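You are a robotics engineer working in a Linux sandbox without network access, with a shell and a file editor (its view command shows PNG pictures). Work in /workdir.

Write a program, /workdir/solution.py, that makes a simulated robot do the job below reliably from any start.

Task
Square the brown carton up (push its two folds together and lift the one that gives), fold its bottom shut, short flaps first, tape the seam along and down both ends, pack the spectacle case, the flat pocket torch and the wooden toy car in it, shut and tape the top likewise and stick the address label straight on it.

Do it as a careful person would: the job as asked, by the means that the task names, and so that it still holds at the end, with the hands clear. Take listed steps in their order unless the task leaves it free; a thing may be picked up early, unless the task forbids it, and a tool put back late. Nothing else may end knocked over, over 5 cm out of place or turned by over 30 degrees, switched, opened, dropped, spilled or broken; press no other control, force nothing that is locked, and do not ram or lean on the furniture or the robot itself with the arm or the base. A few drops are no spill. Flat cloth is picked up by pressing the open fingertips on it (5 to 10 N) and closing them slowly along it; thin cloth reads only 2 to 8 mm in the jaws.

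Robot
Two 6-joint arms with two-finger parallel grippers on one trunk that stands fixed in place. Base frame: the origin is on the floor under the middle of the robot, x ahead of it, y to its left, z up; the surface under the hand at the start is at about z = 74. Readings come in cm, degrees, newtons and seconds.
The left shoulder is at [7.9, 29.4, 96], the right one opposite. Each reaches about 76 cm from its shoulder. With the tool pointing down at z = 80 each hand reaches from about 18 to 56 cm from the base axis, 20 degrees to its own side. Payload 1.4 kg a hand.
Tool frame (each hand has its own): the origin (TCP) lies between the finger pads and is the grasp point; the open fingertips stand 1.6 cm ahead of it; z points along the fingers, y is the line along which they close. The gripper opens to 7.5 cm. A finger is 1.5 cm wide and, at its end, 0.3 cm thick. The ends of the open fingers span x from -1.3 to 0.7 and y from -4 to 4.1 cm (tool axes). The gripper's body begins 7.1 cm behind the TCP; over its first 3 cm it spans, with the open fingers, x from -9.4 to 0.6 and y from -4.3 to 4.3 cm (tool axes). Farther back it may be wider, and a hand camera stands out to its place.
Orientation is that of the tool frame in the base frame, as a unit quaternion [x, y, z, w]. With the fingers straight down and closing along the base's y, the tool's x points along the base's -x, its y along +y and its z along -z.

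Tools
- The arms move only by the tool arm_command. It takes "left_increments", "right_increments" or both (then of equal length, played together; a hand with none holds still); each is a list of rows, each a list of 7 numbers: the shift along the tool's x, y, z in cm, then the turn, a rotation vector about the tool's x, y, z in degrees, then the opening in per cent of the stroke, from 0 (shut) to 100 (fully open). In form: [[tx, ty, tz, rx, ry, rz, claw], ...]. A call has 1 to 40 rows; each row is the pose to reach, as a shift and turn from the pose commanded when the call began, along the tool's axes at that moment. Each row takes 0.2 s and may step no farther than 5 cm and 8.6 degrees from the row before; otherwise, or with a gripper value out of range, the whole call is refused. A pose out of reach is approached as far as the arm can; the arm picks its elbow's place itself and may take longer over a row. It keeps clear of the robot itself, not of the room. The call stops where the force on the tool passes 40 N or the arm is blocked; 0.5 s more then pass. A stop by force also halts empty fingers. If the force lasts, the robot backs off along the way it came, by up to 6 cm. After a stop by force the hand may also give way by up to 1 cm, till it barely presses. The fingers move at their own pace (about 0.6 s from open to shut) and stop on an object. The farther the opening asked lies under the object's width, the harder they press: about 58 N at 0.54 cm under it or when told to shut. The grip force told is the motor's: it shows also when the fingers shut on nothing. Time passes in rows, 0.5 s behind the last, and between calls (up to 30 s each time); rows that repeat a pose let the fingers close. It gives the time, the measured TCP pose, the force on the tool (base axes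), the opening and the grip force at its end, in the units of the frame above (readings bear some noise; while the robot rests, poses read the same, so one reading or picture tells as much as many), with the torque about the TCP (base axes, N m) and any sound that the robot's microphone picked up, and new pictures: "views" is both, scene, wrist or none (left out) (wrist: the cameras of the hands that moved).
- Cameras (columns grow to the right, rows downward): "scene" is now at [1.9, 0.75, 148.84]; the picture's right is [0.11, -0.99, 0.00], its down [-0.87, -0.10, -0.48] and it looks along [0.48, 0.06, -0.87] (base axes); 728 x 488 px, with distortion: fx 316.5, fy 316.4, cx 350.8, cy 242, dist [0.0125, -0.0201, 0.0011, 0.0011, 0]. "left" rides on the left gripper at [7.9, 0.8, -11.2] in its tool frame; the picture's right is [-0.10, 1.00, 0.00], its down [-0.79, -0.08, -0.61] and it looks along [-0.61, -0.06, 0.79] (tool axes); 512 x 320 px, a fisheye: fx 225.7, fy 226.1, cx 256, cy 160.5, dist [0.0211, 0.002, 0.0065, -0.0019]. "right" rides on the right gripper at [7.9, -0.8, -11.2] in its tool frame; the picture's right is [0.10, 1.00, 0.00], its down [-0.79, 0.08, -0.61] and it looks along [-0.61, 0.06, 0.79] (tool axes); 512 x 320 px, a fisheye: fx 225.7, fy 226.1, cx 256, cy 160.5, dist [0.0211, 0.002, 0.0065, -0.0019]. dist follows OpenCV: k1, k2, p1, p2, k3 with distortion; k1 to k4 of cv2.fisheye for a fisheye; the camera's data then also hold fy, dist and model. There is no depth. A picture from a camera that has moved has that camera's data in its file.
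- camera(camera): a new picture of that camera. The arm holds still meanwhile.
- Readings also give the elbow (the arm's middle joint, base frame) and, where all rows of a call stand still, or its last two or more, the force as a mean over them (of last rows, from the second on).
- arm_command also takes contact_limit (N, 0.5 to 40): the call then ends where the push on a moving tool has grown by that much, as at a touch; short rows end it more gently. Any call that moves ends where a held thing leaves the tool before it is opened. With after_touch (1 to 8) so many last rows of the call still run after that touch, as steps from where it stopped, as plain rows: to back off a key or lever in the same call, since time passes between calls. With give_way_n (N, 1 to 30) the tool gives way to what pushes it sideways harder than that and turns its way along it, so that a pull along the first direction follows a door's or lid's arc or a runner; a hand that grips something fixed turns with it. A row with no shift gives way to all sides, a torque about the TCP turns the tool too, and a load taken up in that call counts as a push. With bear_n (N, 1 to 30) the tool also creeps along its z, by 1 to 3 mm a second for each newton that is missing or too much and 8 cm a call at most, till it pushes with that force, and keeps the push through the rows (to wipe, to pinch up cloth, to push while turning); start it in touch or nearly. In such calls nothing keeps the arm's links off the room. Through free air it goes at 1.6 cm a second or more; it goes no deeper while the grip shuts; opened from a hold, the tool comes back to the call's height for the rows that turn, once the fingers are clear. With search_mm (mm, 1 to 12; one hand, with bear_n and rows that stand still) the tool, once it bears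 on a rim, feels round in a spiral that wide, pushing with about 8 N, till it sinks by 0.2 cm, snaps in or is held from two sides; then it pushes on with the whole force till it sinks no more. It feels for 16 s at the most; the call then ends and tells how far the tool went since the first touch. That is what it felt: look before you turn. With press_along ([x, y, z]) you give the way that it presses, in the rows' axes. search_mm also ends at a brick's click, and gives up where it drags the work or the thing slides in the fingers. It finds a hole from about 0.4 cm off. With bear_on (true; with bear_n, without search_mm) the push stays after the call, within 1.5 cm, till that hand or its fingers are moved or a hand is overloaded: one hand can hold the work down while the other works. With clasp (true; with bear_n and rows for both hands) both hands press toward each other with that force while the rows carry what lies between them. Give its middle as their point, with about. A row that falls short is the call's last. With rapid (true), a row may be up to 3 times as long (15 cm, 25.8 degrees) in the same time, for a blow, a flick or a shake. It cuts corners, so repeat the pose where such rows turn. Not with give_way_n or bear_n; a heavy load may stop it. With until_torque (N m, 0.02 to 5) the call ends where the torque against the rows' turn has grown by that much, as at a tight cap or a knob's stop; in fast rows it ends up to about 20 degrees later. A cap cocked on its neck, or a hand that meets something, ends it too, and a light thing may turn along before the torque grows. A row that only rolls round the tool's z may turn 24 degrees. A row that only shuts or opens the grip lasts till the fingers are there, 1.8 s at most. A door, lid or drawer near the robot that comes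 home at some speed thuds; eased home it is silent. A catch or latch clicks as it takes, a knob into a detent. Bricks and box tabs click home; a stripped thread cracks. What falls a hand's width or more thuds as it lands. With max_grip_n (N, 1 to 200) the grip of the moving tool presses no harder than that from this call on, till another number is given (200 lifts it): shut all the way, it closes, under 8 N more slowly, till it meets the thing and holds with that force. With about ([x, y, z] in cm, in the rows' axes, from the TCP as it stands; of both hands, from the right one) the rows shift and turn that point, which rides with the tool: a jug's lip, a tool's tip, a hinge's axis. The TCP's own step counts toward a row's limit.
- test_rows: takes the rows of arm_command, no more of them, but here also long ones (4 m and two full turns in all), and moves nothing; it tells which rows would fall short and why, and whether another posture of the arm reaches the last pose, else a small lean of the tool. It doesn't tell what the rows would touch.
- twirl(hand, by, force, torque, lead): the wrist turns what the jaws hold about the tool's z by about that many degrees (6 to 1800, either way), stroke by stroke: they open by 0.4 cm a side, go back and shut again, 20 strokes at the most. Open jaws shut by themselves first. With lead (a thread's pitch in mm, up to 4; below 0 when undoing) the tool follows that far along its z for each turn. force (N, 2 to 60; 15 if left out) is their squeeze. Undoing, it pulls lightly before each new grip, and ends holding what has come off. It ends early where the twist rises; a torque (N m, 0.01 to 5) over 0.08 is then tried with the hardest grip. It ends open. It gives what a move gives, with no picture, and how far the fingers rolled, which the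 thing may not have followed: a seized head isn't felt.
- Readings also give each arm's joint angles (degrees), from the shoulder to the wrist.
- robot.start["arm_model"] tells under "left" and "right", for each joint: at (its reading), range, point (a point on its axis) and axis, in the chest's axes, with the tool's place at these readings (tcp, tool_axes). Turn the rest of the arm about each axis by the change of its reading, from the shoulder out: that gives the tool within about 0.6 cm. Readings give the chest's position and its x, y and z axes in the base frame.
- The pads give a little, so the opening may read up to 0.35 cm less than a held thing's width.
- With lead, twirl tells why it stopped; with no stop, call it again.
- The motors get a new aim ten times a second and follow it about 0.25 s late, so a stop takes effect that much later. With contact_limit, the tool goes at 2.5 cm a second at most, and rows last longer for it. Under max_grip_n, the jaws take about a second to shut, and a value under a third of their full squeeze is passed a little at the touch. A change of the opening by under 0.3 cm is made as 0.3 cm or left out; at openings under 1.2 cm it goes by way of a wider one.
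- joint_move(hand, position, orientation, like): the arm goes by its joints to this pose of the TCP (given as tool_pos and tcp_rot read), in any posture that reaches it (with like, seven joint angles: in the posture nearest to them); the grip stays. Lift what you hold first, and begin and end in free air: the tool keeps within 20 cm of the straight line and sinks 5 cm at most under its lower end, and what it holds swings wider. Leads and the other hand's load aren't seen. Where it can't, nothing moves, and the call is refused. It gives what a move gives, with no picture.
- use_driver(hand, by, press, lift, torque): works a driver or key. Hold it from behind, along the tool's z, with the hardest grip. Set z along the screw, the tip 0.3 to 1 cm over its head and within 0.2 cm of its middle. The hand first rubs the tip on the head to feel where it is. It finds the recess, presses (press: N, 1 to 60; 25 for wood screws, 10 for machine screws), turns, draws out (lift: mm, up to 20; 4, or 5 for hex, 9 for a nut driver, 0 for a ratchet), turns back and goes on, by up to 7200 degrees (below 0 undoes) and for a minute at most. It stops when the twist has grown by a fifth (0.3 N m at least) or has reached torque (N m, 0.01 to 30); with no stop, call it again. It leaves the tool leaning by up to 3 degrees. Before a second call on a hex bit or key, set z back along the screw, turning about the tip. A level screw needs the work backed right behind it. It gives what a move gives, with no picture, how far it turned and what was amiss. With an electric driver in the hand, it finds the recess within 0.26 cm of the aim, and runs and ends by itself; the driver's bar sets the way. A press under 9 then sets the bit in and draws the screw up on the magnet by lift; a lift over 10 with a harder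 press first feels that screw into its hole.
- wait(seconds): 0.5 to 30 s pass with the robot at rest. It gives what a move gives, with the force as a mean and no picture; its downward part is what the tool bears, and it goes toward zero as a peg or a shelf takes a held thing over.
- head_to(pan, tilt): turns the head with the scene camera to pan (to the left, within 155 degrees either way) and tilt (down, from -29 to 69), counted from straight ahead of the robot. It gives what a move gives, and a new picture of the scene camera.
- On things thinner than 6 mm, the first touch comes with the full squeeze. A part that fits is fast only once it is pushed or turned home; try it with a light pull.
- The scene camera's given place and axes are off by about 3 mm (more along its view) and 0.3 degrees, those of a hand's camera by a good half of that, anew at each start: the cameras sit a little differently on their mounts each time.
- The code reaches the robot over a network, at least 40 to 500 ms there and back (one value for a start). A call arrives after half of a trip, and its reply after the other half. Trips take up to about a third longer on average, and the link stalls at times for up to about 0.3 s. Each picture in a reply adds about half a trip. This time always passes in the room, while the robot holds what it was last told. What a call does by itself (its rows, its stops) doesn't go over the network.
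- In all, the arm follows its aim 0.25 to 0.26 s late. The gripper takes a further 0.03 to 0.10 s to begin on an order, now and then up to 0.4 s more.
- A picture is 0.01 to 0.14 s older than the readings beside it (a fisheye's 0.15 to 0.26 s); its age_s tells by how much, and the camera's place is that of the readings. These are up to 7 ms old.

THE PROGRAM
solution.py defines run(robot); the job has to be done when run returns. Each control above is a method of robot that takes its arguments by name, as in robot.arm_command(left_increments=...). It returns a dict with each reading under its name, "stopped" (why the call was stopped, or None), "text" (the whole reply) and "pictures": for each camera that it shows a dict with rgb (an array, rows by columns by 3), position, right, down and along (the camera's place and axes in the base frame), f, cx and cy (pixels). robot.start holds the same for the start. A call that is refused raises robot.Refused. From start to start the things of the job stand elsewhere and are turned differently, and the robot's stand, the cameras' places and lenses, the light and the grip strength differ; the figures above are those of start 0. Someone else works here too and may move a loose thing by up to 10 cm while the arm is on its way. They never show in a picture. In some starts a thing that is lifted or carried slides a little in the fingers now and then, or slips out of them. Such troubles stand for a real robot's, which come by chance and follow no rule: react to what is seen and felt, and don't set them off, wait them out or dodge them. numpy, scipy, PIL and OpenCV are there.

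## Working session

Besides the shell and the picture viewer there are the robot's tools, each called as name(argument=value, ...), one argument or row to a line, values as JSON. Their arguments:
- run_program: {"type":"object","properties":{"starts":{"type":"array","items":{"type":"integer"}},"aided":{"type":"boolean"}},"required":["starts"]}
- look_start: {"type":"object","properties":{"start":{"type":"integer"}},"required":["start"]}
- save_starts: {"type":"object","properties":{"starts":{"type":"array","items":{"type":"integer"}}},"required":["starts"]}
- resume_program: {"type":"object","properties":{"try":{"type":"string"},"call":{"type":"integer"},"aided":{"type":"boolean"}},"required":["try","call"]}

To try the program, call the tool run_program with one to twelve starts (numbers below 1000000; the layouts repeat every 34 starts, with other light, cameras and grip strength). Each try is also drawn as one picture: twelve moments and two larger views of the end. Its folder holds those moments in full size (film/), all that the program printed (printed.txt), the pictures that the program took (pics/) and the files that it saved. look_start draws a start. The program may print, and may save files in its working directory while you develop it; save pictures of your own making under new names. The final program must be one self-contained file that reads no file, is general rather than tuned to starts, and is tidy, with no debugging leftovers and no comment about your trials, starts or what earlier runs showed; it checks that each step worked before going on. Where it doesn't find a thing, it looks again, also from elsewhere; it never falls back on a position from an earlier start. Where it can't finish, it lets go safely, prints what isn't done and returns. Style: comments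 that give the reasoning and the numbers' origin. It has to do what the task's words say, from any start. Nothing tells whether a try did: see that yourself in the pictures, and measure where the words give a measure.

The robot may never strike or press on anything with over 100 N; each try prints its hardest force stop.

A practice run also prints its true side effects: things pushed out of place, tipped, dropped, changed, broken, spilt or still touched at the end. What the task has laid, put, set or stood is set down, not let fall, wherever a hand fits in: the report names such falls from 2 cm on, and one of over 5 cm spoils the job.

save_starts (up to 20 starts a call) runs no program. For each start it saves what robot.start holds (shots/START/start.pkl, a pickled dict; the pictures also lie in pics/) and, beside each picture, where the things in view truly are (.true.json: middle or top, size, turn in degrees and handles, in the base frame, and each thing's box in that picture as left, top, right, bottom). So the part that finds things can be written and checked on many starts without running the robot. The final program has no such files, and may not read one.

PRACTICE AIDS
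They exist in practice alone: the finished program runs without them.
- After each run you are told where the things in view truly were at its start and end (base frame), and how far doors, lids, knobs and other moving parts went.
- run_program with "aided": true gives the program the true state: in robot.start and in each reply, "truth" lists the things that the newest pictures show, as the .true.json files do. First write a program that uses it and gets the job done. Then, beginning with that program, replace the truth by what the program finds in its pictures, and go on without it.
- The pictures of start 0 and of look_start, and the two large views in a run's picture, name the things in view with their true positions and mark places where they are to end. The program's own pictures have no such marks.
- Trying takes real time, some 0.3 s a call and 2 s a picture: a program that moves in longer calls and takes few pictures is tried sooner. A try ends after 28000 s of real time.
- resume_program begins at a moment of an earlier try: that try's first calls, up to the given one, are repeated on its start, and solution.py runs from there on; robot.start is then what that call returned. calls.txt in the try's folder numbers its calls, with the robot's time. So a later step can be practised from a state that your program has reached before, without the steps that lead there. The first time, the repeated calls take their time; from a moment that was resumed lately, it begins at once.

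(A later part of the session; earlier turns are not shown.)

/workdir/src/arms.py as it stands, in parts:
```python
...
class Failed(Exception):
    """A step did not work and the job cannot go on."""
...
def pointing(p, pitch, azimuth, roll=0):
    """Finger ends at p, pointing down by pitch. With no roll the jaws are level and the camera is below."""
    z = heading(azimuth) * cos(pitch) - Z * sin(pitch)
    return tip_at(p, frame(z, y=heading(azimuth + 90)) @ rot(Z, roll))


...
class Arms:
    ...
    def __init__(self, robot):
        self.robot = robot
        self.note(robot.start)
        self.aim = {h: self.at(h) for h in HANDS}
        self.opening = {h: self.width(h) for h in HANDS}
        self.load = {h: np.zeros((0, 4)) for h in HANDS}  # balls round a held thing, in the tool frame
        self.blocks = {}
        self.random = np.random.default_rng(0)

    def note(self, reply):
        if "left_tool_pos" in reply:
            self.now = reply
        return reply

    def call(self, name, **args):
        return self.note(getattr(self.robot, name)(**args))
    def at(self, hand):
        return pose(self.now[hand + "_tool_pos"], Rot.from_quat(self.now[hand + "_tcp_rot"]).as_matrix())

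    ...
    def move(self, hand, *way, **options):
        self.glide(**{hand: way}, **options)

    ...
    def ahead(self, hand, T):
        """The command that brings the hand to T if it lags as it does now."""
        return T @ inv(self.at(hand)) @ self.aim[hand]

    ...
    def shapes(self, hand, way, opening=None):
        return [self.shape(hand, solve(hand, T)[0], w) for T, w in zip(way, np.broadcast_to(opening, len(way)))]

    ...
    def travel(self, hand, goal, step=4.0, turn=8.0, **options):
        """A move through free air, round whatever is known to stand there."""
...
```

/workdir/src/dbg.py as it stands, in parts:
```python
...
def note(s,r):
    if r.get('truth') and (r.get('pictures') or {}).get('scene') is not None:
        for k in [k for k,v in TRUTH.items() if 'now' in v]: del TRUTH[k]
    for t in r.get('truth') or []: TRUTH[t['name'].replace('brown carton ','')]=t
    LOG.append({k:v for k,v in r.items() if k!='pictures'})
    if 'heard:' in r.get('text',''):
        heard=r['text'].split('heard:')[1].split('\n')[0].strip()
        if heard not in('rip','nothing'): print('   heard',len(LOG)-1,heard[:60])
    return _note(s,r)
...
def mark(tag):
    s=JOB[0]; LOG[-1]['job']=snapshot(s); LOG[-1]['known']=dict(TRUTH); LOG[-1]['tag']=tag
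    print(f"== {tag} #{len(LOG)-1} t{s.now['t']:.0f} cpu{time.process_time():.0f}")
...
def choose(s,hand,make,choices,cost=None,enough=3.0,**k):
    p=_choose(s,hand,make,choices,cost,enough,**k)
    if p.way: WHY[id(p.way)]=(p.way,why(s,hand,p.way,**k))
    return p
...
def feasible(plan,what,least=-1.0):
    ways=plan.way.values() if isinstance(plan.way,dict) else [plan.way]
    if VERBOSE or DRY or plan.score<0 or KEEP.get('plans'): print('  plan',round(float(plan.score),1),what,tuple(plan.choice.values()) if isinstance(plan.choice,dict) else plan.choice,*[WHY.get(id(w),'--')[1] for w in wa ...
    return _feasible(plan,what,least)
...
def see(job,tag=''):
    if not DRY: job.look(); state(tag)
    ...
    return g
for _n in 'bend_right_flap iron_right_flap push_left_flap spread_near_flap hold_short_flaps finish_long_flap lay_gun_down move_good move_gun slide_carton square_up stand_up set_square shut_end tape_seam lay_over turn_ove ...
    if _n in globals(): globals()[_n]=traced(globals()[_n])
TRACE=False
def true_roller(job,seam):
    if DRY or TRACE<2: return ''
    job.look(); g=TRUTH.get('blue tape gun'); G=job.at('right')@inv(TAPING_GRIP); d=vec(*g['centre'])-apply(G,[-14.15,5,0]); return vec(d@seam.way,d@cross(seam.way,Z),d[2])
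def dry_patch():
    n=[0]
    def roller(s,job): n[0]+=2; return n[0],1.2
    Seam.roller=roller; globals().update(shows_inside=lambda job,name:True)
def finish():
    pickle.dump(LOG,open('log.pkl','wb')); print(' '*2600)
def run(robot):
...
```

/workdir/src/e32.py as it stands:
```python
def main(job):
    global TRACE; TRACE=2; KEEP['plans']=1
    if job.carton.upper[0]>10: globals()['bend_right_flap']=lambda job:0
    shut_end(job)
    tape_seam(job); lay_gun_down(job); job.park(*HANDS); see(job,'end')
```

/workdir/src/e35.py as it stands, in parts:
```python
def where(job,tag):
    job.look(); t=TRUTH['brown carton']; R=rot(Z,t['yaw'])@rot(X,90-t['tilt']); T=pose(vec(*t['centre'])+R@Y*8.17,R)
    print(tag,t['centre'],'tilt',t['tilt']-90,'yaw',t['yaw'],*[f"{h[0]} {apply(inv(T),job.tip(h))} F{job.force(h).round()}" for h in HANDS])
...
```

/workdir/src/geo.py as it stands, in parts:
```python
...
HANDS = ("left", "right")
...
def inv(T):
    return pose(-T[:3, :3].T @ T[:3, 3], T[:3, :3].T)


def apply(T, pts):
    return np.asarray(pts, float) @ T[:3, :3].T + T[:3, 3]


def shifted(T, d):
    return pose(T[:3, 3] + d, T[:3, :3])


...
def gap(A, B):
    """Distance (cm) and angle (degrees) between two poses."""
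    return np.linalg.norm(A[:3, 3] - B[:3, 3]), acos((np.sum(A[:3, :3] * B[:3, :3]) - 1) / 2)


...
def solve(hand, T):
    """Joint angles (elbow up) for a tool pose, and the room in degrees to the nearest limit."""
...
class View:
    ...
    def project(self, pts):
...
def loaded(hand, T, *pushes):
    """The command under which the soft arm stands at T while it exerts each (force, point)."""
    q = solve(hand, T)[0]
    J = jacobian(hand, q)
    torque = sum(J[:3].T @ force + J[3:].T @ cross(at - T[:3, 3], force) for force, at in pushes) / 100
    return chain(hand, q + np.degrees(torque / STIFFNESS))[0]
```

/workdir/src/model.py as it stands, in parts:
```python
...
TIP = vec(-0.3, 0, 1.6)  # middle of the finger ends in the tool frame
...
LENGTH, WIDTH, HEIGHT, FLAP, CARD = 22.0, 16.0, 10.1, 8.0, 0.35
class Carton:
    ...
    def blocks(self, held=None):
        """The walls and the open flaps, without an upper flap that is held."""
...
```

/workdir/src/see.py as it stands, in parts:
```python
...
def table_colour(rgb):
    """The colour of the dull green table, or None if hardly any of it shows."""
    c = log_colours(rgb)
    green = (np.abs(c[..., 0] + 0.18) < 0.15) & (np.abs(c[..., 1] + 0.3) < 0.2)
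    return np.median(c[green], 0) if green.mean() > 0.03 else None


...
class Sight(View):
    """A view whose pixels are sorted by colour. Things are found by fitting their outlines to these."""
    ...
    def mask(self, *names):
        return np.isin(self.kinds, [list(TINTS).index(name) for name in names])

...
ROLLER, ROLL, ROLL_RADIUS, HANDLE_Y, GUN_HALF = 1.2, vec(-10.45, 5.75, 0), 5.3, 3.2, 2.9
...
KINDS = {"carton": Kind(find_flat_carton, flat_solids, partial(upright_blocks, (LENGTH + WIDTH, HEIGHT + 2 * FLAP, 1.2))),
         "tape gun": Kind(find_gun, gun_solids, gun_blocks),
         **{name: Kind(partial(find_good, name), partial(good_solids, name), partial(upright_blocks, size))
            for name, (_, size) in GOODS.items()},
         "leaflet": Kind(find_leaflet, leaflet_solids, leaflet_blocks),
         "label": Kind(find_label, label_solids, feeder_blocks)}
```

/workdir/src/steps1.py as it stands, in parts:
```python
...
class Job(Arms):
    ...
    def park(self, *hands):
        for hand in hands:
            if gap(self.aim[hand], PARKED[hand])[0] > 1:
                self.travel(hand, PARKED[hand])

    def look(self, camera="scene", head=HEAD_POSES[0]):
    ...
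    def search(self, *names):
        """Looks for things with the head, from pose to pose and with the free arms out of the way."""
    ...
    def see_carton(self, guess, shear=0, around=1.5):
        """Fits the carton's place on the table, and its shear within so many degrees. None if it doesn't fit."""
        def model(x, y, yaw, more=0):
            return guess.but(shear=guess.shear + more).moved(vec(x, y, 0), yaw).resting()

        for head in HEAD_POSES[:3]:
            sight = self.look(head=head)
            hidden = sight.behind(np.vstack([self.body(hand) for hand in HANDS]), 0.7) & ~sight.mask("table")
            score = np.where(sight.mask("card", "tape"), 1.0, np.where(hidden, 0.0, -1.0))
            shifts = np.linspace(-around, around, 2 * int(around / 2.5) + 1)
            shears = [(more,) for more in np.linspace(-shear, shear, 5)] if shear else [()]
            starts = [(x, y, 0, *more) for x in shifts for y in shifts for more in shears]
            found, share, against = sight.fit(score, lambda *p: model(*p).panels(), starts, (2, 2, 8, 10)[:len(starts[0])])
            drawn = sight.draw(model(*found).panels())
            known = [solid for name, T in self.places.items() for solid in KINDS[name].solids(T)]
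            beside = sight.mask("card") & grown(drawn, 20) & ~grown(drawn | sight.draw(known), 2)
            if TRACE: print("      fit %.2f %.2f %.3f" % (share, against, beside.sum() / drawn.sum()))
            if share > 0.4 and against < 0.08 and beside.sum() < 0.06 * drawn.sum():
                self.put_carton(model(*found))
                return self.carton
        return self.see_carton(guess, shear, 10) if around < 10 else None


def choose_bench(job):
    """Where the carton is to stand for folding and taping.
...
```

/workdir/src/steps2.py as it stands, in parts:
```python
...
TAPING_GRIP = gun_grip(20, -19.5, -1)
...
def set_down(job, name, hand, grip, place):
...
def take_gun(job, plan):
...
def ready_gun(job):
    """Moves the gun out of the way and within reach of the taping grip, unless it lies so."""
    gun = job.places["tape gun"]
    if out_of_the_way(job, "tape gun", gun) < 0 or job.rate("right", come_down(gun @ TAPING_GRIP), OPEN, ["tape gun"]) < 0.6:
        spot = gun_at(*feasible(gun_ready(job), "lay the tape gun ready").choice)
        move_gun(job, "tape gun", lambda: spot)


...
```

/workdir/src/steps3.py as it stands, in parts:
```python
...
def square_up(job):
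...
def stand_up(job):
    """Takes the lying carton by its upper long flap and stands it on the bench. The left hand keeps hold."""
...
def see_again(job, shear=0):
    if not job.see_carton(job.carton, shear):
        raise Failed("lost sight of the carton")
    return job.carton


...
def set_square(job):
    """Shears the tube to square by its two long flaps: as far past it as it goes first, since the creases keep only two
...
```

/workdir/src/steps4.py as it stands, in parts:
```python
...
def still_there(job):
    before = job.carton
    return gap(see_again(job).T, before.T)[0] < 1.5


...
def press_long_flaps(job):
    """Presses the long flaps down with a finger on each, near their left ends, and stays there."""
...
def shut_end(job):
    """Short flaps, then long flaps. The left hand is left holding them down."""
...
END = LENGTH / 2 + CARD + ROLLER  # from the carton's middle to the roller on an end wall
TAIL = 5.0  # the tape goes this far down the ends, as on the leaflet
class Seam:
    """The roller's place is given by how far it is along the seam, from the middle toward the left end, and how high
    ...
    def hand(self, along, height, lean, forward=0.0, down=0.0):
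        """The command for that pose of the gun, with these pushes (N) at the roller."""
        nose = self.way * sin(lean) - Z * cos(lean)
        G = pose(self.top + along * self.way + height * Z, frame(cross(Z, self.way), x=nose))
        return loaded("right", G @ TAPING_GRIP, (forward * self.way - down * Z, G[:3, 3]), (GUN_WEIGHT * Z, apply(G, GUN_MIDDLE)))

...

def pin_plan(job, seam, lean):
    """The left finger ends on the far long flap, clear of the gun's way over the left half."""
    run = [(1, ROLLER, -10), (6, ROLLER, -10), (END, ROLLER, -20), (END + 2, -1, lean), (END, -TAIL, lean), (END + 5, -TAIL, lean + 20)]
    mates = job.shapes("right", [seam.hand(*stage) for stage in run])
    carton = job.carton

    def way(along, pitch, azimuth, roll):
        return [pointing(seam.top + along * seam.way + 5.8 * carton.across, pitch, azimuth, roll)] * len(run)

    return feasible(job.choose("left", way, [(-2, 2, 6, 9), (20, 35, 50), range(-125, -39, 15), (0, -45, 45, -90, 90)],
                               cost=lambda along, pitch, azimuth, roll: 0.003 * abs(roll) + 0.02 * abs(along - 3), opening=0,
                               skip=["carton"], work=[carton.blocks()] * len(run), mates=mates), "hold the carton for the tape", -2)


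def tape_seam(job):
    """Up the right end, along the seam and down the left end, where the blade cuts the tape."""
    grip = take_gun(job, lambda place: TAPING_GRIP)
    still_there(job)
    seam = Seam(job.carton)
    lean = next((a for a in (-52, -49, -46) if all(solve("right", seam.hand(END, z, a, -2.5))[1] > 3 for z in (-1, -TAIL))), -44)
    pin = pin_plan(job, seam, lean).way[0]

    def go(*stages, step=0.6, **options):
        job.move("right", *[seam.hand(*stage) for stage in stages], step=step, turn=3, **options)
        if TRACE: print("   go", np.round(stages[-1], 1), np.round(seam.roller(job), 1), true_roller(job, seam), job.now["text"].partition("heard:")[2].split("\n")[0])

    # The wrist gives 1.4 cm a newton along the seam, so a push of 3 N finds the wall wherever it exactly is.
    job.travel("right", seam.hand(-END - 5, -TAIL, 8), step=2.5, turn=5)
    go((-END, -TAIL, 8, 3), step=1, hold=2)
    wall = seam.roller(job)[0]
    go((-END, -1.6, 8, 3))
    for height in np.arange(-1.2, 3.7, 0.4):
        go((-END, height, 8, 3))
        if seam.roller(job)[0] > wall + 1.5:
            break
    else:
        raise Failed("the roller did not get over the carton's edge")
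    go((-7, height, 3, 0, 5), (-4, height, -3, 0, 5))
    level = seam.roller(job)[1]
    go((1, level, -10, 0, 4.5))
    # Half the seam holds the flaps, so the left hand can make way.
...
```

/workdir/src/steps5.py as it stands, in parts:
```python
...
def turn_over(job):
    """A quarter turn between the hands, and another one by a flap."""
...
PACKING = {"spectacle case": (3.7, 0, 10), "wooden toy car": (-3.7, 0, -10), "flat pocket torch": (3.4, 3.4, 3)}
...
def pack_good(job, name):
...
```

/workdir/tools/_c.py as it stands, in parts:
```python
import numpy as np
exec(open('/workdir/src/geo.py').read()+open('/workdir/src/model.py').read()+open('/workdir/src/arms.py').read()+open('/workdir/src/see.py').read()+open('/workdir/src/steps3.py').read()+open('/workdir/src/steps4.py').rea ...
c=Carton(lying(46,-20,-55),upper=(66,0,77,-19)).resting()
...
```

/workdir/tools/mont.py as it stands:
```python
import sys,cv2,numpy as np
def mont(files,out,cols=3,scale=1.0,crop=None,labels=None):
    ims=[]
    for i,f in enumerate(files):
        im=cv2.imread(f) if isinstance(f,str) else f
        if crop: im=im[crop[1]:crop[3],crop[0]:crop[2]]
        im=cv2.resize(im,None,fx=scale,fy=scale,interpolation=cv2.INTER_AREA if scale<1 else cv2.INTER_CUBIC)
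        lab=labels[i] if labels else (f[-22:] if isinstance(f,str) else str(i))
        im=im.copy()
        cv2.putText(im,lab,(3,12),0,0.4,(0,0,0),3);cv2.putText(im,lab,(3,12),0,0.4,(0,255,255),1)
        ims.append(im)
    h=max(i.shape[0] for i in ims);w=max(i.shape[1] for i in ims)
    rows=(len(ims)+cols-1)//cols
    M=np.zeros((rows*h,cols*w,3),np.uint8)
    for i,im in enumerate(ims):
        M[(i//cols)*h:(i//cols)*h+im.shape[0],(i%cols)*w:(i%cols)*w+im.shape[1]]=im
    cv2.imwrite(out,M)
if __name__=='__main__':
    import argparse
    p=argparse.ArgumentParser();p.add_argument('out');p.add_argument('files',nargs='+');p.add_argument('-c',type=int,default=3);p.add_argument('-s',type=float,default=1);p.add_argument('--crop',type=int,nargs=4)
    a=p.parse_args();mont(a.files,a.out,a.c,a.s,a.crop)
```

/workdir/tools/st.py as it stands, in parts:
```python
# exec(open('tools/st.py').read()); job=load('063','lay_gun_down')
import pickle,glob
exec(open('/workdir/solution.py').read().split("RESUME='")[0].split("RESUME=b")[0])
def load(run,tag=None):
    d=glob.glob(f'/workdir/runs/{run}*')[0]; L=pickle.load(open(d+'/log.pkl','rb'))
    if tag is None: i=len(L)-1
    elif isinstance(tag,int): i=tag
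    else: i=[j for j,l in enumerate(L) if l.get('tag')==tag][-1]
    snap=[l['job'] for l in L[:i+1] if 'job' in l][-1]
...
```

```bash
cd /workdir
python3 - <<'EOF'
s=open('src/arms.py').read()
s=s.replace('''        self.robot = robot
        self.note(robot.start)''','''        self.robot, self.heard = robot, []
        self.note(robot.start)''')
s=s.replace('''            self.now = reply
        return reply''','''            self.now = reply
        self.heard += reply.get("text", "").partition("heard:")[2].split("\\n")[0].replace(",", " ").split()
        return reply''')
open('src/arms.py','w').write(s)
s=open('src/steps4.py').read()
i=s.index('def pin_plan')
s=s[:i]+'''def pin_plan(job, seam, lean):
    """The left finger ends on the far long flap, clear of the gun's way over the left half."""
    run = [(1, ROLLER, -10), (5, ROLLER, -25), (8, ROLLER, lean), (END + 1, 0, lean), (END, -TAIL, lean), (END + 5, -TAIL, lean + 20)]
    mates = job.shapes("right", [seam.hand(*stage) for stage in run])
    carton = job.carton

    def way(along, pitch, azimuth, roll):
        return [pointing(seam.top + along * seam.way + 5.8 * carton.across, pitch, azimuth, roll)] * len(run)

    return feasible(job.choose("left", way, [(-2, 2, 6, 9), (20, 35, 50), range(-125, -39, 15), (0, -45, 45, -90, 90)],
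                               cost=lambda along, pitch, azimuth, roll: 0.003 * abs(roll) + 0.02 * abs(along - 3), opening=0,
                               skip=["carton"], work=[carton.blocks()] * len(run), mates=mates), "hold the carton for the tape", -2)


def draw_tape(job):
    """Up the right end, along the seam and down the left end, where the blade cuts the tape.

    Tells whether it sounded like one strip: the tape rips as it is laid and snaps where a strip ends.
    """
    seam = Seam(job.carton)
    stages = [(8, ROLLER), (END, -1), (END, -TAIL)]
    lean = next((a for a in (-52, -49, -46) if all(solve("right", seam.hand(*s, a, -2.5))[1] > 3 for s in stages)), -44)
    pin = pin_plan(job, seam, lean).way[0]

    def go(*stages, step=0.6, **options):
        job.move("right", *[seam.hand(*stage) for stage in stages], step=step, turn=3, **options)
        if TRACE: print("   go", np.round(stages[-1], 1), np.round(seam.roller(job), 1), true_roller(job, seam), job.now["text"].partition("heard:")[2].split("\\n")[0])
        return seam.roller(job)

    # The wrist gives 1.4 cm a newton along the seam, so a push finds the wall wherever it exactly is. The tape
    # needs about 3 N to stick.
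    job.travel("right", seam.hand(-END - 5, -TAIL - 0.5, 8), step=2.5, turn=5)
    job.heard.clear()
    wall = go((-END, -TAIL - 0.5, 8, 3), step=1, hold=2)[0]
    wall = go((wall, -TAIL - 0.5, 8, 4), hold=1)[0]
    go((wall, -2, 8, 4))
    begun = "rip" in job.heard
    for height in np.arange(-1.6, 3.7, 0.4):
        if go((wall, height, 8, 3.5))[0] > wall + 1.5:
            break
    else:
        raise Failed("the roller did not get over the carton's edge")
    level = go((-7, height, 3, 0, 4), (-4, height, -3, 0, 4))[1]
    level = go((1, level, -10, 0, 5))[1]
    # Half the seam holds the flaps, so the left hand can make way.
    job.move("left", shifted(job.at("left"), 2 * Z + 2 * seam.way), shifted(job.at("left"), 5 * Z + 6 * seam.way))
    job.opening["left"] = 0
    job.travel("left", shifted(pin, 4 * Z))
    job.move("left", loaded("left", job.ahead("left", pin), (-16 * Z, apply(pin, TIP))), step=1, hold=2)
    # The roller is up to 2 cm from where it reads, and that changes with the lean. So the gun takes the lean for
    # the end wall while it still feels the top.
    end = END + np.clip(wall + END, -1.5, 1.5)
    for along, tilt in ((4, -24), (6, -38), (7.5, lean)):
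        level = go((end - END + along, level, tilt, 0, 5))[1]
    under = level - ROLLER
    go((end - 0.5, level, lean, 0, 5.5), step=0.4)
    go((end + 1, under - 1, lean))
    end = go((end - 1.5, under - 1, lean, -3), hold=2)[0]
    go((end, under - 0.7, lean, -4.5), hold=2)
    go((end, under - TAIL, lean, -4))
    whole = begun and "snap" not in job.heard
    job.heard.clear()
    for tilt in range(lean + 8, -5, 6):
        go((end, under - TAIL, tilt, -3.5))
        if "snap" in job.heard:
            break
    go((end + 6, under - TAIL, tilt), (end + 6, 6, tilt / 2), step=1.5)
    job.move("left", shifted(job.at("left"), 5 * Z))
    return whole and "snap" in job.heard


def tape_shows(job):
    """Whether the head sees tape on every centimetre of the seam and of the first 3 cm down the left end."""
    carton, sight = job.carton, job.look()
    top = carton.middle + (HEIGHT / 2 + CARD) * Z
    spots = [top + along * carton.seam for along in range(-10, 11)]
    spots += [top - (LENGTH / 2 + CARD) * carton.seam - down * Z for down in (0, 1, 2, 3)]
    px = sight.project([[p + aside * carton.across for aside in (-1, 0, 1)] for p in spots]).round().astype(int)
    return bool(sight.mask("tape")[px[..., 1], px[..., 0]].any(1).all())


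def tape_seam(job):
    """Tapes the end that the left hand holds shut, and goes over it again if the strip has a gap."""
    for _ in range(3):
        take_gun(job, lambda place: TAPING_GRIP)
        still_there(job)
        whole = draw_tape(job)
        set_down(job, "tape gun", "right", TAPING_GRIP, job.gun_spot)
        job.park(*HANDS)
        see_again(job)
        if whole and tape_shows(job):
            return
        press_long_flaps(job)
    raise Failed("the tape does not cover the seam")
'''
open('src/steps4.py','w').write(s)
s=open('src/dbg.py').read()
s=s.replace("globals().update(shows_inside=lambda job,name:True)","_d=draw_tape; globals().update(shows_inside=lambda job,name:True,tape_shows=lambda job:True,draw_tape=lambda job:_d(job) or True)")
s=s.replace("finish_long_flap lay_gun_down","finish_long_flap draw_tape")
s=s.replace("        if heard not in('rip','nothing')","        if heard.replace('rip','').strip(', ') not in('','nothing')")
open('src/dbg.py','w').write(s)
EOF
cat > src/e34.py <<'EOF'
def main(job):
    global TRACE; TRACE=1; KEEP['plans']=1
    if job.carton.upper is None:
        if not KEEP.get('taped'): KEEP['taped']=1; tape_seam(job)
        turn_over(job)
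    for n in PACKING:
        if n in job.places: pack_good(job,n)
    job.park(*HANDS); see(job,'end')
EOF
cat src/e31.py src/e33.py; ./build e34 056 shut_end; cat > /tmp/a.py <<'EOF'
exec(open('/workdir/tools/st.py').read())
from PIL import Image
for run,n in (('057',181),('059',183),('063',182)):
    job=load(run,20); pic=json.load(open(f'/workdir/runs/{run}_start3/pics/{n}_scene.json')); pic=pic.get('camera',pic); pic['rgb']=np.array(Image.open(f'/workdir/runs/{run}_start3/pics/{n}_scene.png').convert('RGB'))
    job.look=lambda:Sight(pic,table_colour(pic['rgb'])); TRACE=1
    print(tape_shows(job))
    carton, sight = job.carton, job.look()
    top = carton.middle + (HEIGHT / 2 + CARD) * Z
    spots = [top + along * carton.seam for along in range(13,-12,-1)]
    spots += [top - (LENGTH / 2 + CARD) * carton.seam - down * Z for down in range(8)]
    px = sight.project([[p + aside * carton.across for aside in (-1, 0, 1)] for p in spots]).round().astype(int)
    print(sight.mask("tape")[px[..., 1], px[..., 0]].sum(1))
EOF
./py /tmp/a.py
```

```text
def main(job):
    job.search(*KINDS); job.bench=choose_bench(job); job.put_carton(at_bench(job,Carton(job.bench),90))
    for n in GOODS:
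        if out_of_the_way(job,n,job.places[n])<0: job.remove(n)
    job.put('tape gun',gun_at(*gun_ready(job).choice))
    for low in ((0,0,0,0),None):
        job.put_carton(at_bench(job,Carton(job.bench,lower=low),90))
        shut_end(job); tape_seam(job); lay_gun_down(job); job.park(*HANDS)
def main(job):
    job.search(*KINDS); job.bench=choose_bench(job); job.put_carton(at_bench(job,Carton(job.bench,upper=None),90))
    make_room(job); ready_gun(job); job.park(*HANDS); print('  plan 0 start')
    turn_over(job)
    for n in PACKING: pack_good(job,n)
True
[0 0 3 3 3 3 3 3 3 3 3 3 3 3 3 3 3 3 3 3 3 3 3 3 3 3 3 3 3 3 3 0 0]
True
[0 0 3 3 3 3 3 3 3 3 3 3 3 3 3 3 3 3 3 3 3 3 3 3 3 3 3 3 3 3 3 0 0]
False
[0 0 3 3 3 3 3 3 3 3 3 3 3 3 3 3 3 3 3 3 3 3 3 0 0 0 0 3 3 3 3 0 0]resume try 056_start3 call 110 (logidx 56)
```

```bash
cd /workdir && sed -i 's/tape_seam(job); lay_gun_down(job); job.park(\*HANDS)/tape_seam(job)/' src/e31.py src/e32.py && ./build e31 && LIM=0.5 ./py tools/dry.py 3 12 22 5; ./build e34 056 shut_end
```

```text
take a long flap l q3@4 => 3:0.3 12:-1.5 12:-1.6 
take a long flap l own@0 => 3:0.2 12:0.1 22:0.1 
margin left finish_long_flap => 3:-1.5 12:-7.9 12:-6.7 12:-10.4 12:-8.4 12:-7.2 12:-10.0 
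margin right go => 3:-1.5 3:-1.5 3:-1.5 3:-1.5 3:-1.5 3:-1.5 3:-1.5 3:-1.5 (+31)
margin right set_down => 3:-1.4 22:-1.4 5:-1.5 
hold the short flaps r q5@0 => 12:0.4 12:0.4 
margin left pinch_long_flap => 12:-1.3 12:-4.8 
margin left press_long_flaps => 12:-4.8 resume try 056_start3 call 110 (logidx 56)
```

resume_program(
  try="056_start3",
  call=110,
  aided=true,
)

```text
start 3: the program ran to its end; ended at 510 s after 115 calls; force stops 0; side effects: lost car is still touched; picture: runs/064_start3/film.png
truly, at the start (base frame, cm): brown carton middle [47.0, -17.0, 74.2], turned -90.0 degrees; spectacle case middle [41.6, 19.4, 75.7], turned -20.0 degrees; brown carton inside top [42.5, -17.0, 82.3], turned -90.0 degrees; flat pocket torch middle [54.1, 8.8, 75.5], turned -91.0 degrees; wooden toy car middle [31.1, 7.2, 75.9], turned 86.0 degrees; address label middle [66.5, 8.0, 81.5], turned -90.0 degrees; brown carton front bottom flap middle [37.9, -17.0, 74.2], turned to 0.0 degrees (shut 90.0, open 0.0); brown carton left bottom flap middle [38.3, -14.0, 74.8], turned to 0.0 degrees (shut 90.0, open 0.0); brown carton back bottom flap middle [37.9, -33.0, 75.1], turned to 0.0 degrees (shut 90.0, open 0.0); brown carton left wall middle [47.0, -14.0, 74.8], turned to 2.0 degrees (shut 90.0, open 0.0); brown carton back wall middle [47.0, -33.0, 75.1], turned to 178.0 degrees (shut 90.0, open 0.0); brown carton left top flap middle [55.7, -14.0, 74.8], turned to 0.0 degrees (shut 90.0, open 0.0); brown carton front top flap middle [56.1, -17.0, 74.2], turned to 0.0 degrees (shut 90.0, open 0.0); brown carton back top flap middle [56.1, -33.0, 75.1], turned to 0.0 degrees (shut 90.0, open 0.0)
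truly, at the end (base frame, cm): brown carton middle [52.9, -16.3, 79.2], turned -56.0 degrees; spectacle case middle [49.8, -19.5, 76.4], turned -59.0 degrees; brown carton inside top [46.1, -20.9, 74.8], turned -56.0 degrees; flat pocket torch middle [54.1, 8.8, 75.5], turned -91.0 degrees; wooden toy car middle [45.7, -20.5, 97.1], turned -59.0 degrees; address label middle [66.5, 8.0, 81.5], turned -90.0 degrees; brown carton back top flap middle [39.4, -25.6, 88.4], turned to -0.0 degrees (shut 90.0, open 0.0); brown carton front top flap middle [53.0, -16.3, 88.4], turned to -1.7 degrees (shut 90.0, open 0.0); brown carton left top flap middle [39.8, -11.7, 88.0], turned to -0.7 degrees (shut 90.0, open 0.0); brown carton right top flap middle [52.5, -30.2, 88.0], turned to -0.6 degrees (shut 90.0, open 0.0); brown carton back wall middle [39.4, -25.6, 79.2], turned to 90.4 degrees (shut 90.0, open 0.0); brown carton left wall middle [39.8, -11.7, 79.2], turned to 89.6 degrees (shut 90.0, open 0.0); brown carton right wall middle [52.4, -30.2, 79.2], turned to 89.6 degrees (shut 90.0, open 0.0); brown carton back bottom flap middle [42.7, -23.3, 74.2], turned to 90.2 degrees (shut 90.0, open 0.0); brown carton front bottom flap middle [49.5, -18.6, 74.2], turned to 90.2 degrees (shut 90.0, open 0.0); brown carton left bottom flap middle [42.1, -15.1, 74.6], turned to 89.9 degrees (shut 90.0, open 0.0)
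truly, parts that move: brown carton front bottom flap turns from 90 (shut) to 0 (open) degrees: 0 at the start, 0 to 90.3 on the way, 90.2 at the end; brown carton left bottom flap turns from 90 (shut) to 0 (open) degrees: 0 at the start, 0 to 90 on the way, 89.9 at the end; brown carton back bottom flap turns from 90 (shut) to 0 (open) degrees: 0 at the start, 0 to 90.3 on the way, 90.2 at the end; brown carton left wall turns from 90 (shut) to 0 (open) degrees: 2 at the start, 2 to 89.7 on the way, 89.6 at the end; brown carton back wall turns from 90 (shut) to 0 (open) degrees: 178 at the start, 90.3 to 178 on the way, 90.4 at the end; brown carton left top flap turns from 90 (shut) to 0 (open) degrees: 0 at the start, -0.7 to 0 on the way, -0.7 at the end; brown carton front top flap turns from 90 (shut) to 0 (open) degrees: 0 at the start, -16.9 to 4.3 on the way, -1.7 at the end; brown carton back top flap turns from 90 (shut) to 0 (open) degrees: 0 at the start, -4.2 to 0 on the way, -0 at the end
```

```bash
cd /workdir && ./show 064 190 90
```

```text
## 064_start3
      fit 0.75 0.01 0.000
   seen [ 45. -20.  87.] -53 90 moved [-0.8 -0.2] err [-0.2  0.6 -0. ] 0 true shear [89.7] tilt 90
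  plan 1.3 hold the carton for the tape (2, 20, -95, -45) l mate@1=1.5
   go [-12.5  -5.5   8.    3. ] [-13.8  -5.5]   rip
   go [-13.8  -5.5   8.    4. ] [-13.8  -5.4]  
   go [-13.8  -2.    8.    4. ] [-13.7  -1.9]  
   go [-13.8  -1.6   8.    3.5] [-13.8  -1.5]  
   go [-13.8  -1.2   8.    3.5] [-13.7  -1. ]   rip
   go [-13.8  -0.8   8.    3.5] [-12.9  -0.2]  
   go [-13.8  -0.4   8.    3.5] [-10.2   0.3]  
   go [-4.  -0.4 -3.   0.   4. ] [-4.8  0.2]   rip, rip, rip
   go [  1.    0.2 -10.    0.    5. ] [0.4 0.3]   rip, rip
   go [  2.8   0.3 -24.    0.    5. ] [2.6 0.6]   rip
   go [  4.8   0.6 -38.    0.    5. ] [4.5 1. ]   rip
   go [  6.3   1.  -52.    0.    5. ] [6.1 1.5]   rip
   go [ 10.8   1.5 -52.    0.    5.5] [12.5 -0.4]   rip
   go [ 12.3  -0.7 -52. ] [12.5 -0.6]  
   go [  9.8  -0.7 -52.   -3. ] [ 9.7 -0.5]   rip
   go [  9.7  -0.4 -52.   -4.5] [ 9.6 -0.3]  
   go [  9.7  -4.7 -52.   -4. ] [ 9.7 -4.3]   rip
   heard 31 snap
   go [  9.7  -4.7 -44.   -3.5] [ 9.6 -4.5]   snap
   go [ 15.7   6.  -22. ] [15.6  6.5]  
   TRUTH  [38.6, -25.6, 87.1] -53.0 90 walls 90 90 - bot 90 - 90 90 top -1 1 2 -1
== draw_tape #34 t347 cpu1
      fit 0.97 0.01 0.000
   seen [ 45.  -20.4  87. ] -52 90 moved [-0.  -0.4] err [-0.1  0.2 -0. ] 1 true shear [] tilt 90
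   TRUTH  [38.6, -25.6, 87.1] -53.0 90 walls - - - bot - - - - top - - - -
== tape_seam #45 t372 cpu2
  plan 2.0 clasp the carton ((60, 60, 180), (30, 30, 90)) l work0/ball3@2=3.3 r work0/ball31@1=2.7
      fit 0.93 0.01 0.000
   seen [ 44.9 -20.4  87. ] -53 90 moved [-0.1  0. ] err [-0.2  0.3 -0. ] 0 true shear [89.6] tilt 90
   TRUTH  [45.5, -20.1, 90.5] -51.0 180 walls 90 90 - bot 90 - 90 90 top -1 1 1 0
== lay_over #52 t395 cpu3
      fit 0.92 0.01 0.013
   seen [ 45.4 -20.   82.3] -51 90 moved [-0.8 -0.5] err [-0.1  0.1  0. ] 0 true shear [89.6] tilt 180
  plan 1.4 stand the carton up (25, 3, -60, -1) l own@0=2.1
      fit 0.98 0.01 0.011
   seen [ 45.3 -20.   82.3] -51 91 moved [-0.  -0.1] err [-0.2  0.1  0. ] 0 true shear [89.6] tilt 180
   TRUTH  [52.9, -16.6, 79.2] -54.0 89 walls 90 90 90 bot 90 - 90 90 top -1 1 -5 0
== stand_up #60 t413 cpu4
      fit 0.96 0.01 0.000
   seen [ 46.4 -21.2  79.4] -54 90 moved [ 0.4 -1.2] err [0.  0.2 0.2] 0 true shear [89.6] tilt 89
      fit 0.98 0.01 0.000
   seen [ 45.9 -20.8  79.4] -56 90 moved [-0.1 -0.8] err [0.  0.2 0.2] 0 true shear [] tilt 90
   TRUTH  [52.6, -16.4, 79.2] -56.0 90 walls - - - bot - - - - top - - - 0
== turn_over #68 t425 cpu4
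  plan 2.0 reach the spectacle case (-1, 0, 0, 0) l flat pocket torch@1=5.2
  plan 1.7 put the spectacle case aside (43, 6, 120) l flat pocket torch@1=2.6
   TRUTH  [52.6, -16.4, 79.2] -56.0 90 walls 90 90 90 bot 90 90 90 90 top -1 - -2 0
== moved spectacle case #80 t443 cpu5
  plan 1.7 reach the spectacle case (-1, 0, 0, 0) r reach@0=1.7
  plan 1.8 reach into the carton (6,) r q3=76@0=2.3
      fit 0.78 0.01 0.000
   seen [ 45.9 -20.8  79.4] -56 90 moved [ 0.  -0.1] err [0.1 0.2 0.2] 0 true shear [89.6] tilt 90
   TRUTH inside [52.7, -16.5, 79.2] -56.0 90 walls 90 90 90 bot 90 90 90 90 top - -1 -2 0
       l tip [  9.3  54.5 102.4] lag [-0.1  0.1  0.1] F [0. 1. 0.]
       r tip [ 49.8 -20.1  76.3] lag [-0.  -0.2 -0. ] F [-0. -1. -1.]
   TRUTH down [52.7, -16.5, 79.2] -56.0 90 walls 90 90 90 bot 90 90 90 90 top - -1 -2 0
       l tip [  9.3  54.5 102.4] lag [-0.1  0.1  0.1] F [0. 0. 0.]
       r tip [ 49.8 -19.9  75.9] lag [-0.  -0.   0.1] F [-2. -1.  4.]
   TRUTH  [52.9, -16.3, 79.2] -56.0 90 walls 90 90 90 bot 90 - 90 90 top -1 -1 -2 0
== moved spectacle case #101 t480 cpu6
  plan 2.0 reach the wooden toy car (1, 0, 0, 0) r reach@0=3.6
  plan 1.8 reach into the carton (6,) r q3=76@0=2.3
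      fit 0.77 0.09 0.000
      fit 0.78 0.08 0.000
      fit 0.77 0.10 0.000
      fit 0.77 0.09 0.000
      fit 0.78 0.08 0.000
      fit 0.77 0.10 0.000
   carton not seen
   carton not seen
FAILED Failed('lost sight of the carton') ['pack_good:1996', 'still_there:1624', 'see_again:1503']
```

View /workdir/runs/064_start3/film.png

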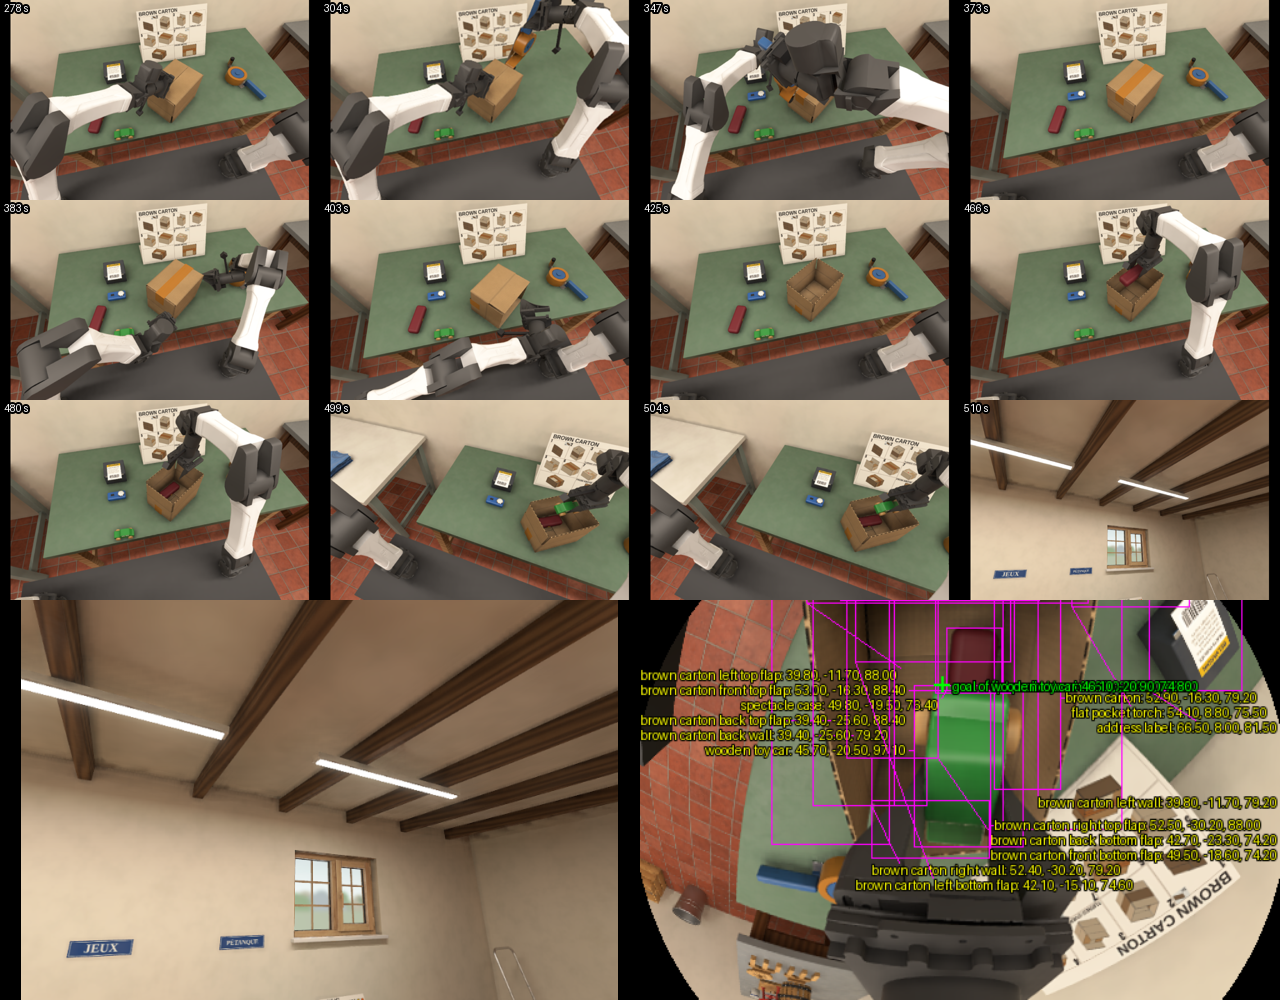

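```bash
cd /workdir && python3 - <<'EOF'
s=open('src/steps1.py').read()
s=s.replace('''            score = np.where(sight.mask("card", "tape"), 1.0, np.where(hidden, 0.0, -1.0))''','''            score = np.where(sight.mask("card", "tape"), 1.0, np.where(hidden | sight.mask("red", "blue", "lime"), 0.0, -1.0))''')
open('src/steps1.py','w').write(s)
EOF
cat > src/e34.py <<'EOF'
def main(job):
    global TRACE; TRACE=1; KEEP['plans']=1
    for n in PACKING:
        if n in job.places: pack_good(job,n)
    job.park(*HANDS); see(job,'packed'); mark('packed')
    shut_end(job); tape_seam(job)
EOF
./build e34 064 "moved spectacle case"; ./py tools/mont.py view/a.png $(ls runs/064_start3/pics/*scene.png | sed -n '4p;6p;8p;11p') -c 2 -s 2 --crop 280 100 540 340
```

```text
resume try 064_start3 call 211 (logidx 101)
```

View /workdir/view/a.png

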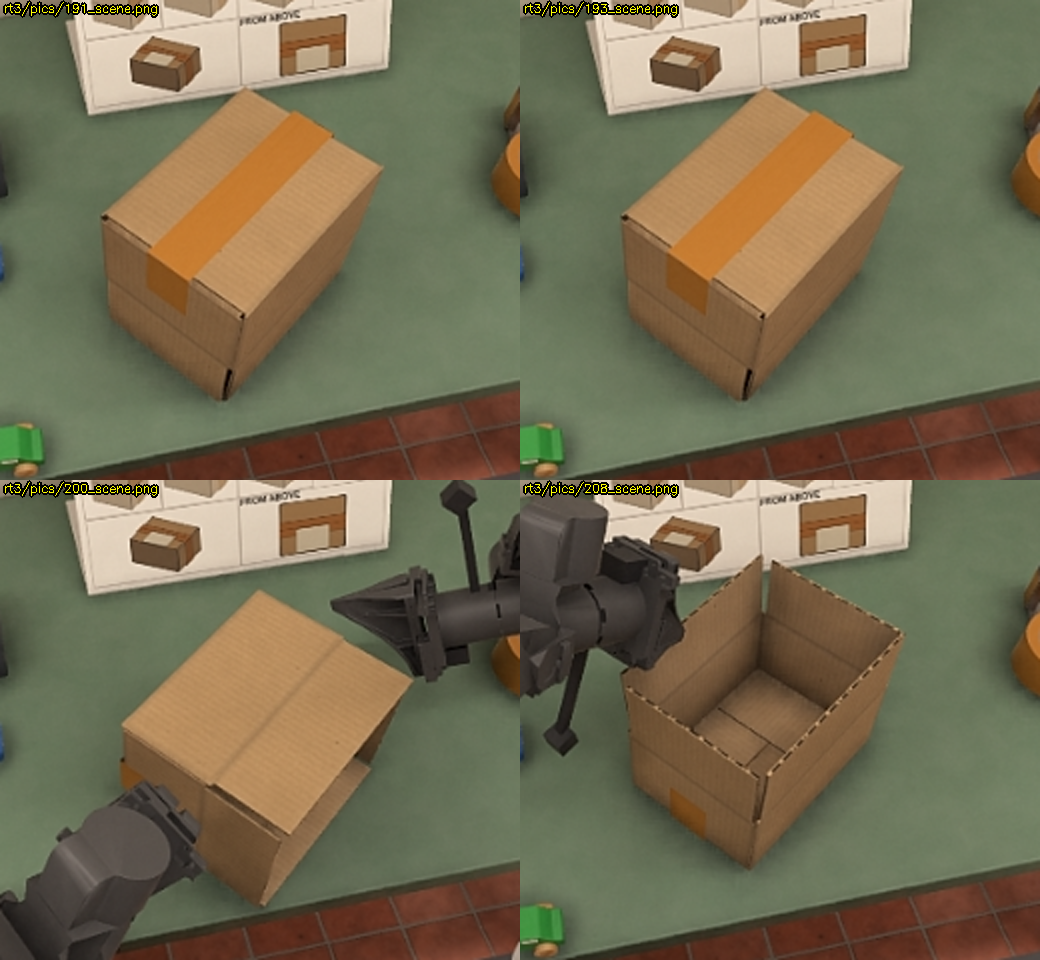

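resume_program(
  try="064_start3",
  call=211,
  aided=true,
)

```text
start 3: the program ran to its end; ended at 527 s after 21 calls; force stops 0; side effects: lost car is still touched; picture: runs/065_start3/film.png
truly, at the start (base frame, cm): brown carton middle [47.0, -17.0, 74.2], turned -90.0 degrees; spectacle case middle [41.6, 19.4, 75.7], turned -20.0 degrees; brown carton inside top [42.5, -17.0, 82.3], turned -90.0 degrees; flat pocket torch middle [54.1, 8.8, 75.5], turned -91.0 degrees; wooden toy car middle [31.1, 7.2, 75.9], turned 86.0 degrees; address label middle [66.5, 8.0, 81.5], turned -90.0 degrees; brown carton front bottom flap middle [37.9, -17.0, 74.2], turned to 0.0 degrees (shut 90.0, open 0.0); brown carton left bottom flap middle [38.3, -14.0, 74.8], turned to 0.0 degrees (shut 90.0, open 0.0); brown carton back bottom flap middle [37.9, -33.0, 75.1], turned to 0.0 degrees (shut 90.0, open 0.0); brown carton left wall middle [47.0, -14.0, 74.8], turned to 2.0 degrees (shut 90.0, open 0.0); brown carton back wall middle [47.0, -33.0, 75.1], turned to 178.0 degrees (shut 90.0, open 0.0); brown carton left top flap middle [55.7, -14.0, 74.8], turned to 0.0 degrees (shut 90.0, open 0.0); brown carton front top flap middle [56.1, -17.0, 74.2], turned to 0.0 degrees (shut 90.0, open 0.0); brown carton back top flap middle [56.1, -33.0, 75.1], turned to 0.0 degrees (shut 90.0, open 0.0)
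truly, at the end (base frame, cm): brown carton middle [63.9, -10.5, 90.5], turned 13.0 degrees; spectacle case middle [49.4, -20.1, 75.7], turned -61.0 degrees; brown carton inside top [62.9, -6.1, 82.4], turned 13.0 degrees; flat pocket torch middle [54.3, 9.4, 75.5], turned -92.0 degrees; wooden toy car middle [45.6, -20.0, 96.9], turned -59.0 degrees; address label middle [66.5, 8.0, 81.5], turned -90.0 degrees; brown carton left top flap middle [54.8, -21.5, 82.3], turned to 1.5 degrees (shut 90.0, open 0.0); brown carton left wall middle [52.7, -13.0, 82.4], turned to 92.1 degrees (shut 90.0, open 0.0); brown carton front top flap middle [66.0, -19.4, 90.4], turned to 1.6 degrees (shut 90.0, open 0.0); brown carton left bottom flap middle [55.6, -7.5, 82.2], turned to 88.8 degrees (shut 90.0, open 0.0); brown carton front bottom flap middle [62.2, -3.0, 87.4], turned to 50.3 degrees (shut 90.0, open 0.0); brown carton back top flap middle [65.4, -19.5, 74.2], turned to 0.7 degrees (shut 90.0, open 0.0); brown carton back bottom flap middle [61.6, -3.2, 77.4], turned to 51.9 degrees (shut 90.0, open 0.0); brown carton back wall middle [63.3, -10.6, 74.2], turned to 87.9 degrees (shut 90.0, open 0.0); label feeder middle [69.1, 8.0, 77.7], turned -90.0 degrees; carton leaflet middle [86.2, -31.0, 87.3], turned -93.0 degrees
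truly, parts that move: brown carton front bottom flap turns from 90 (shut) to 0 (open) degrees: 0 at the start, 0 to 90.3 on the way, 50.3 at the end; brown carton left bottom flap turns from 90 (shut) to 0 (open) degrees: 0 at the start, 0 to 92.8 on the way, 88.8 at the end; brown carton back bottom flap turns from 90 (shut) to 0 (open) degrees: 0 at the start, 0 to 90.3 on the way, 51.9 at the end; brown carton left wall turns from 90 (shut) to 0 (open) degrees: 2 at the start, 2 to 92.3 on the way, 92.1 at the end; brown carton back wall turns from 90 (shut) to 0 (open) degrees: 178 at the start, 87.7 to 178 on the way, 87.9 at the end; brown carton left top flap turns from 90 (shut) to 0 (open) degrees: 0 at the start, -0.7 to 14.2 on the way, 1.5 at the end; brown carton front top flap turns from 90 (shut) to 0 (open) degrees: 0 at the start, -0.6 to 5.8 on the way, 1.6 at the end; brown carton back top flap turns from 90 (shut) to 0 (open) degrees: 0 at the start, -5.6 to 3.7 on the way, 0.7 at the end
```

```bash
cd /workdir
cat > src/e40.py <<'EOF'
def main(job):
    job.search(*KINDS); job.bench=choose_bench(job); mark('survey')
    square_up(job); job.park('right'); stand_up(job); set_square(job); ready_gun(job)
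    shut_end(job); tape_seam(job); turn_over(job)
    for n in PACKING: pack_good(job,n)
    shut_end(job); tape_seam(job)
EOF
python3 - <<'EOF'
s=open('/workdir/src/dbg.py').read()
s=s.replace("""    n=[0]
    def roller(s,job): n[0]+=2; return n[0],1.2
""","""    def roller(s,job):
        p=(job.aim['right']@inv(TAPING_GRIP))[:3,3]-s.top; a,z=p@s.way,p[2]
        return (a,1.2) if z>1.3 or abs(a)<8 and z>0 else (END*np.sign(a),z)
""")
open('/workdir/src/dbg.py','w').write(s)
EOF
./build e40; time LIM=0 ./py tools/dry.py -h
```

```text
0: cpu 10 46 -20 -55 moves 7 slid 47 -18 -80 | 1: cpu 9 46 -20 -55 moves 7 | 2: cpu 36 46 -20 -55 moves 7 slid 50 -26 -80 slid 47 -26 -70 | 3: cpu 8 46 -20 -55 moves 6 | 4: cpu 11 46 -20 -55 moves 6 slid 47 -22 -70 | 5: cpu 7 47 -20 -55 moves 7 | 6: cpu 11 45 -22 -55 moves 0 slid 44 -30 -80 | 7: cpu 18 47 -20 -55 moves 1 | 8: cpu 9 47 -20 -55 moves 8 | 9: cpu 20 41 -20 -55 moves 8 slid 41 -14 -80 | 10: cpu 9 47 -20 -55 moves 8 | 11: cpu 9 47 -20 -55 moves 8 | 12: cpu 1 38 -20 -55 moves 0 | 13: cpu 9 46 -20 -55 moves 9 | 14: cpu 8 47 -20 -55 moves 7 | 15: cpu 10 46 -20 -55 moves 7 slid 47 -22 -80 | 16: cpu 1 46 -20 -55 moves 2 | 17: cpu 10 46 -20 -55 moves 8 slid 47 -22 -80 | 18: cpu 8 47 -20 -55 moves 8 | 19: cpu 10 46 -20 -55 moves 7 slid 47 -22 -80 | 20: cpu 9 46 -20 -55 moves 7 | 21: cpu 8 46 -20 -55 moves 7 | 22: cpu 22 45 -26 -55 moves 6 slid 44 -26 -70 | 23: cpu 3 46 -20 -55 moves 1 slid 47 -22 -70 | 24: cpu 6 47 -20 -55 moves 2 | 25: cpu 17 44 -20 -55 moves 9 slid 41 -14 -70 | 26: cpu 6 46 -20 -55 moves 1 | 27: cpu 9 46 -20 -55 moves 8 | 28: cpu 16 45 -20 -55 moves 7 slid 47 -26 -90 | 29: cpu 10 46 -20 -55 moves 7 slid 47 -22 -80 | 30: cpu 10 46 -20 -55 moves 7 slid 47 -22 -80 | 31: cpu 7 43 -20 -55 moves 1 | 32: cpu 8 46 -20 -55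 moves 9 | 33: cpu 24 43 -20 -55 moves 9 slid 44 -18 -90
margin right leave_folds => 0:-2.4 2:-4.3 2:-6.8 4:-6.5 6:-8.6 22:-6.0 23:-6.5 
margin left finish_long_flap => 0:-1.5 1:-1.5 2:-1.5 3:-1.5 4:-1.5 13:-1.5 15:-1.5 17:-1.5 (+9)
slide the carton l label@1 r reach@0 => 2:-1.9 
margin right park => 2:-1.3 2:-1.3 4:-1.3 6:-4.8 22:-1.3 23:-1.3 
reach the flat pocket torch r reach@0 => 5:-5.0 32:-1.4 
FAILED Failed('found no way to reach the flat pocket torch') 1165', 'take_good:1136', 'take:1074', 'plan:1133'] => 5 
stand the carton up l own@0 => 6:-0.7 9:-1.5 12:-3.3 25:-1.5 
move the tape gun r reach@0 => 6:-2.5 23:-5.4 
FAILED Failed('found no way to move the tape gun') gun:1188', 'take:1074', 'noted:1186', 'plan:1203'] => 6 23 
lay the tape gun ready None -  => 7:-99.0 16:-99.0 
FAILED Failed('found no way to lay the tape gun ready') uare_up:1383', 'make_room:1238', 'ready_gun:1227'] => 7 16 
take a long flap l q3@4 => 9:-0.7 9:-0.7 25:-0.1 33:-0.3 33:-0.2 
hold the short flaps r mate@2 => 9:-0.6 25:-0.5 33:-0.6 
take the near flap r q3@0 => 10:-0.8 11:-0.8 18:-0.8 
margin right take_near_flap => 10:-1.5 11:-1.5 18:-1.5 
move the tape gun r reach@1 => 10:-0.4 
FAILED Failed('found no way to stand the carton up') stand_up:1452'] => 12 
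take the near flap r mate@1 => 13:-0.1 
reach the flat pocket torch l reach@0 => 16:-0.3 
stand the carton up l reach@7 => 22:-1.5 
margin left stand_up => 22:-2.5 
put the spectacle case aside None -  => 24:-99.0 
FAILED Failed('found no way to put the spectacle case aside') pack_good:1987', 'move_good:1175'] => 24 
take a long flap l work3/ball6@4 => 25:-0.1 
FAILED Failed('found no free way for the right arm') 1174', 'set_down:1104', 'travel:611', 'route:607'] => 26 
put the flat pocket torch aside None -  => 31:-99.0 
FAILED Failed('found no way to put the flat pocket torch aside') uare_up:1383', 'make_room:1236', 'move_good:1175'] => 31 
real	3m15.600s
user	6m9.960s
sys	0m0.318s
```

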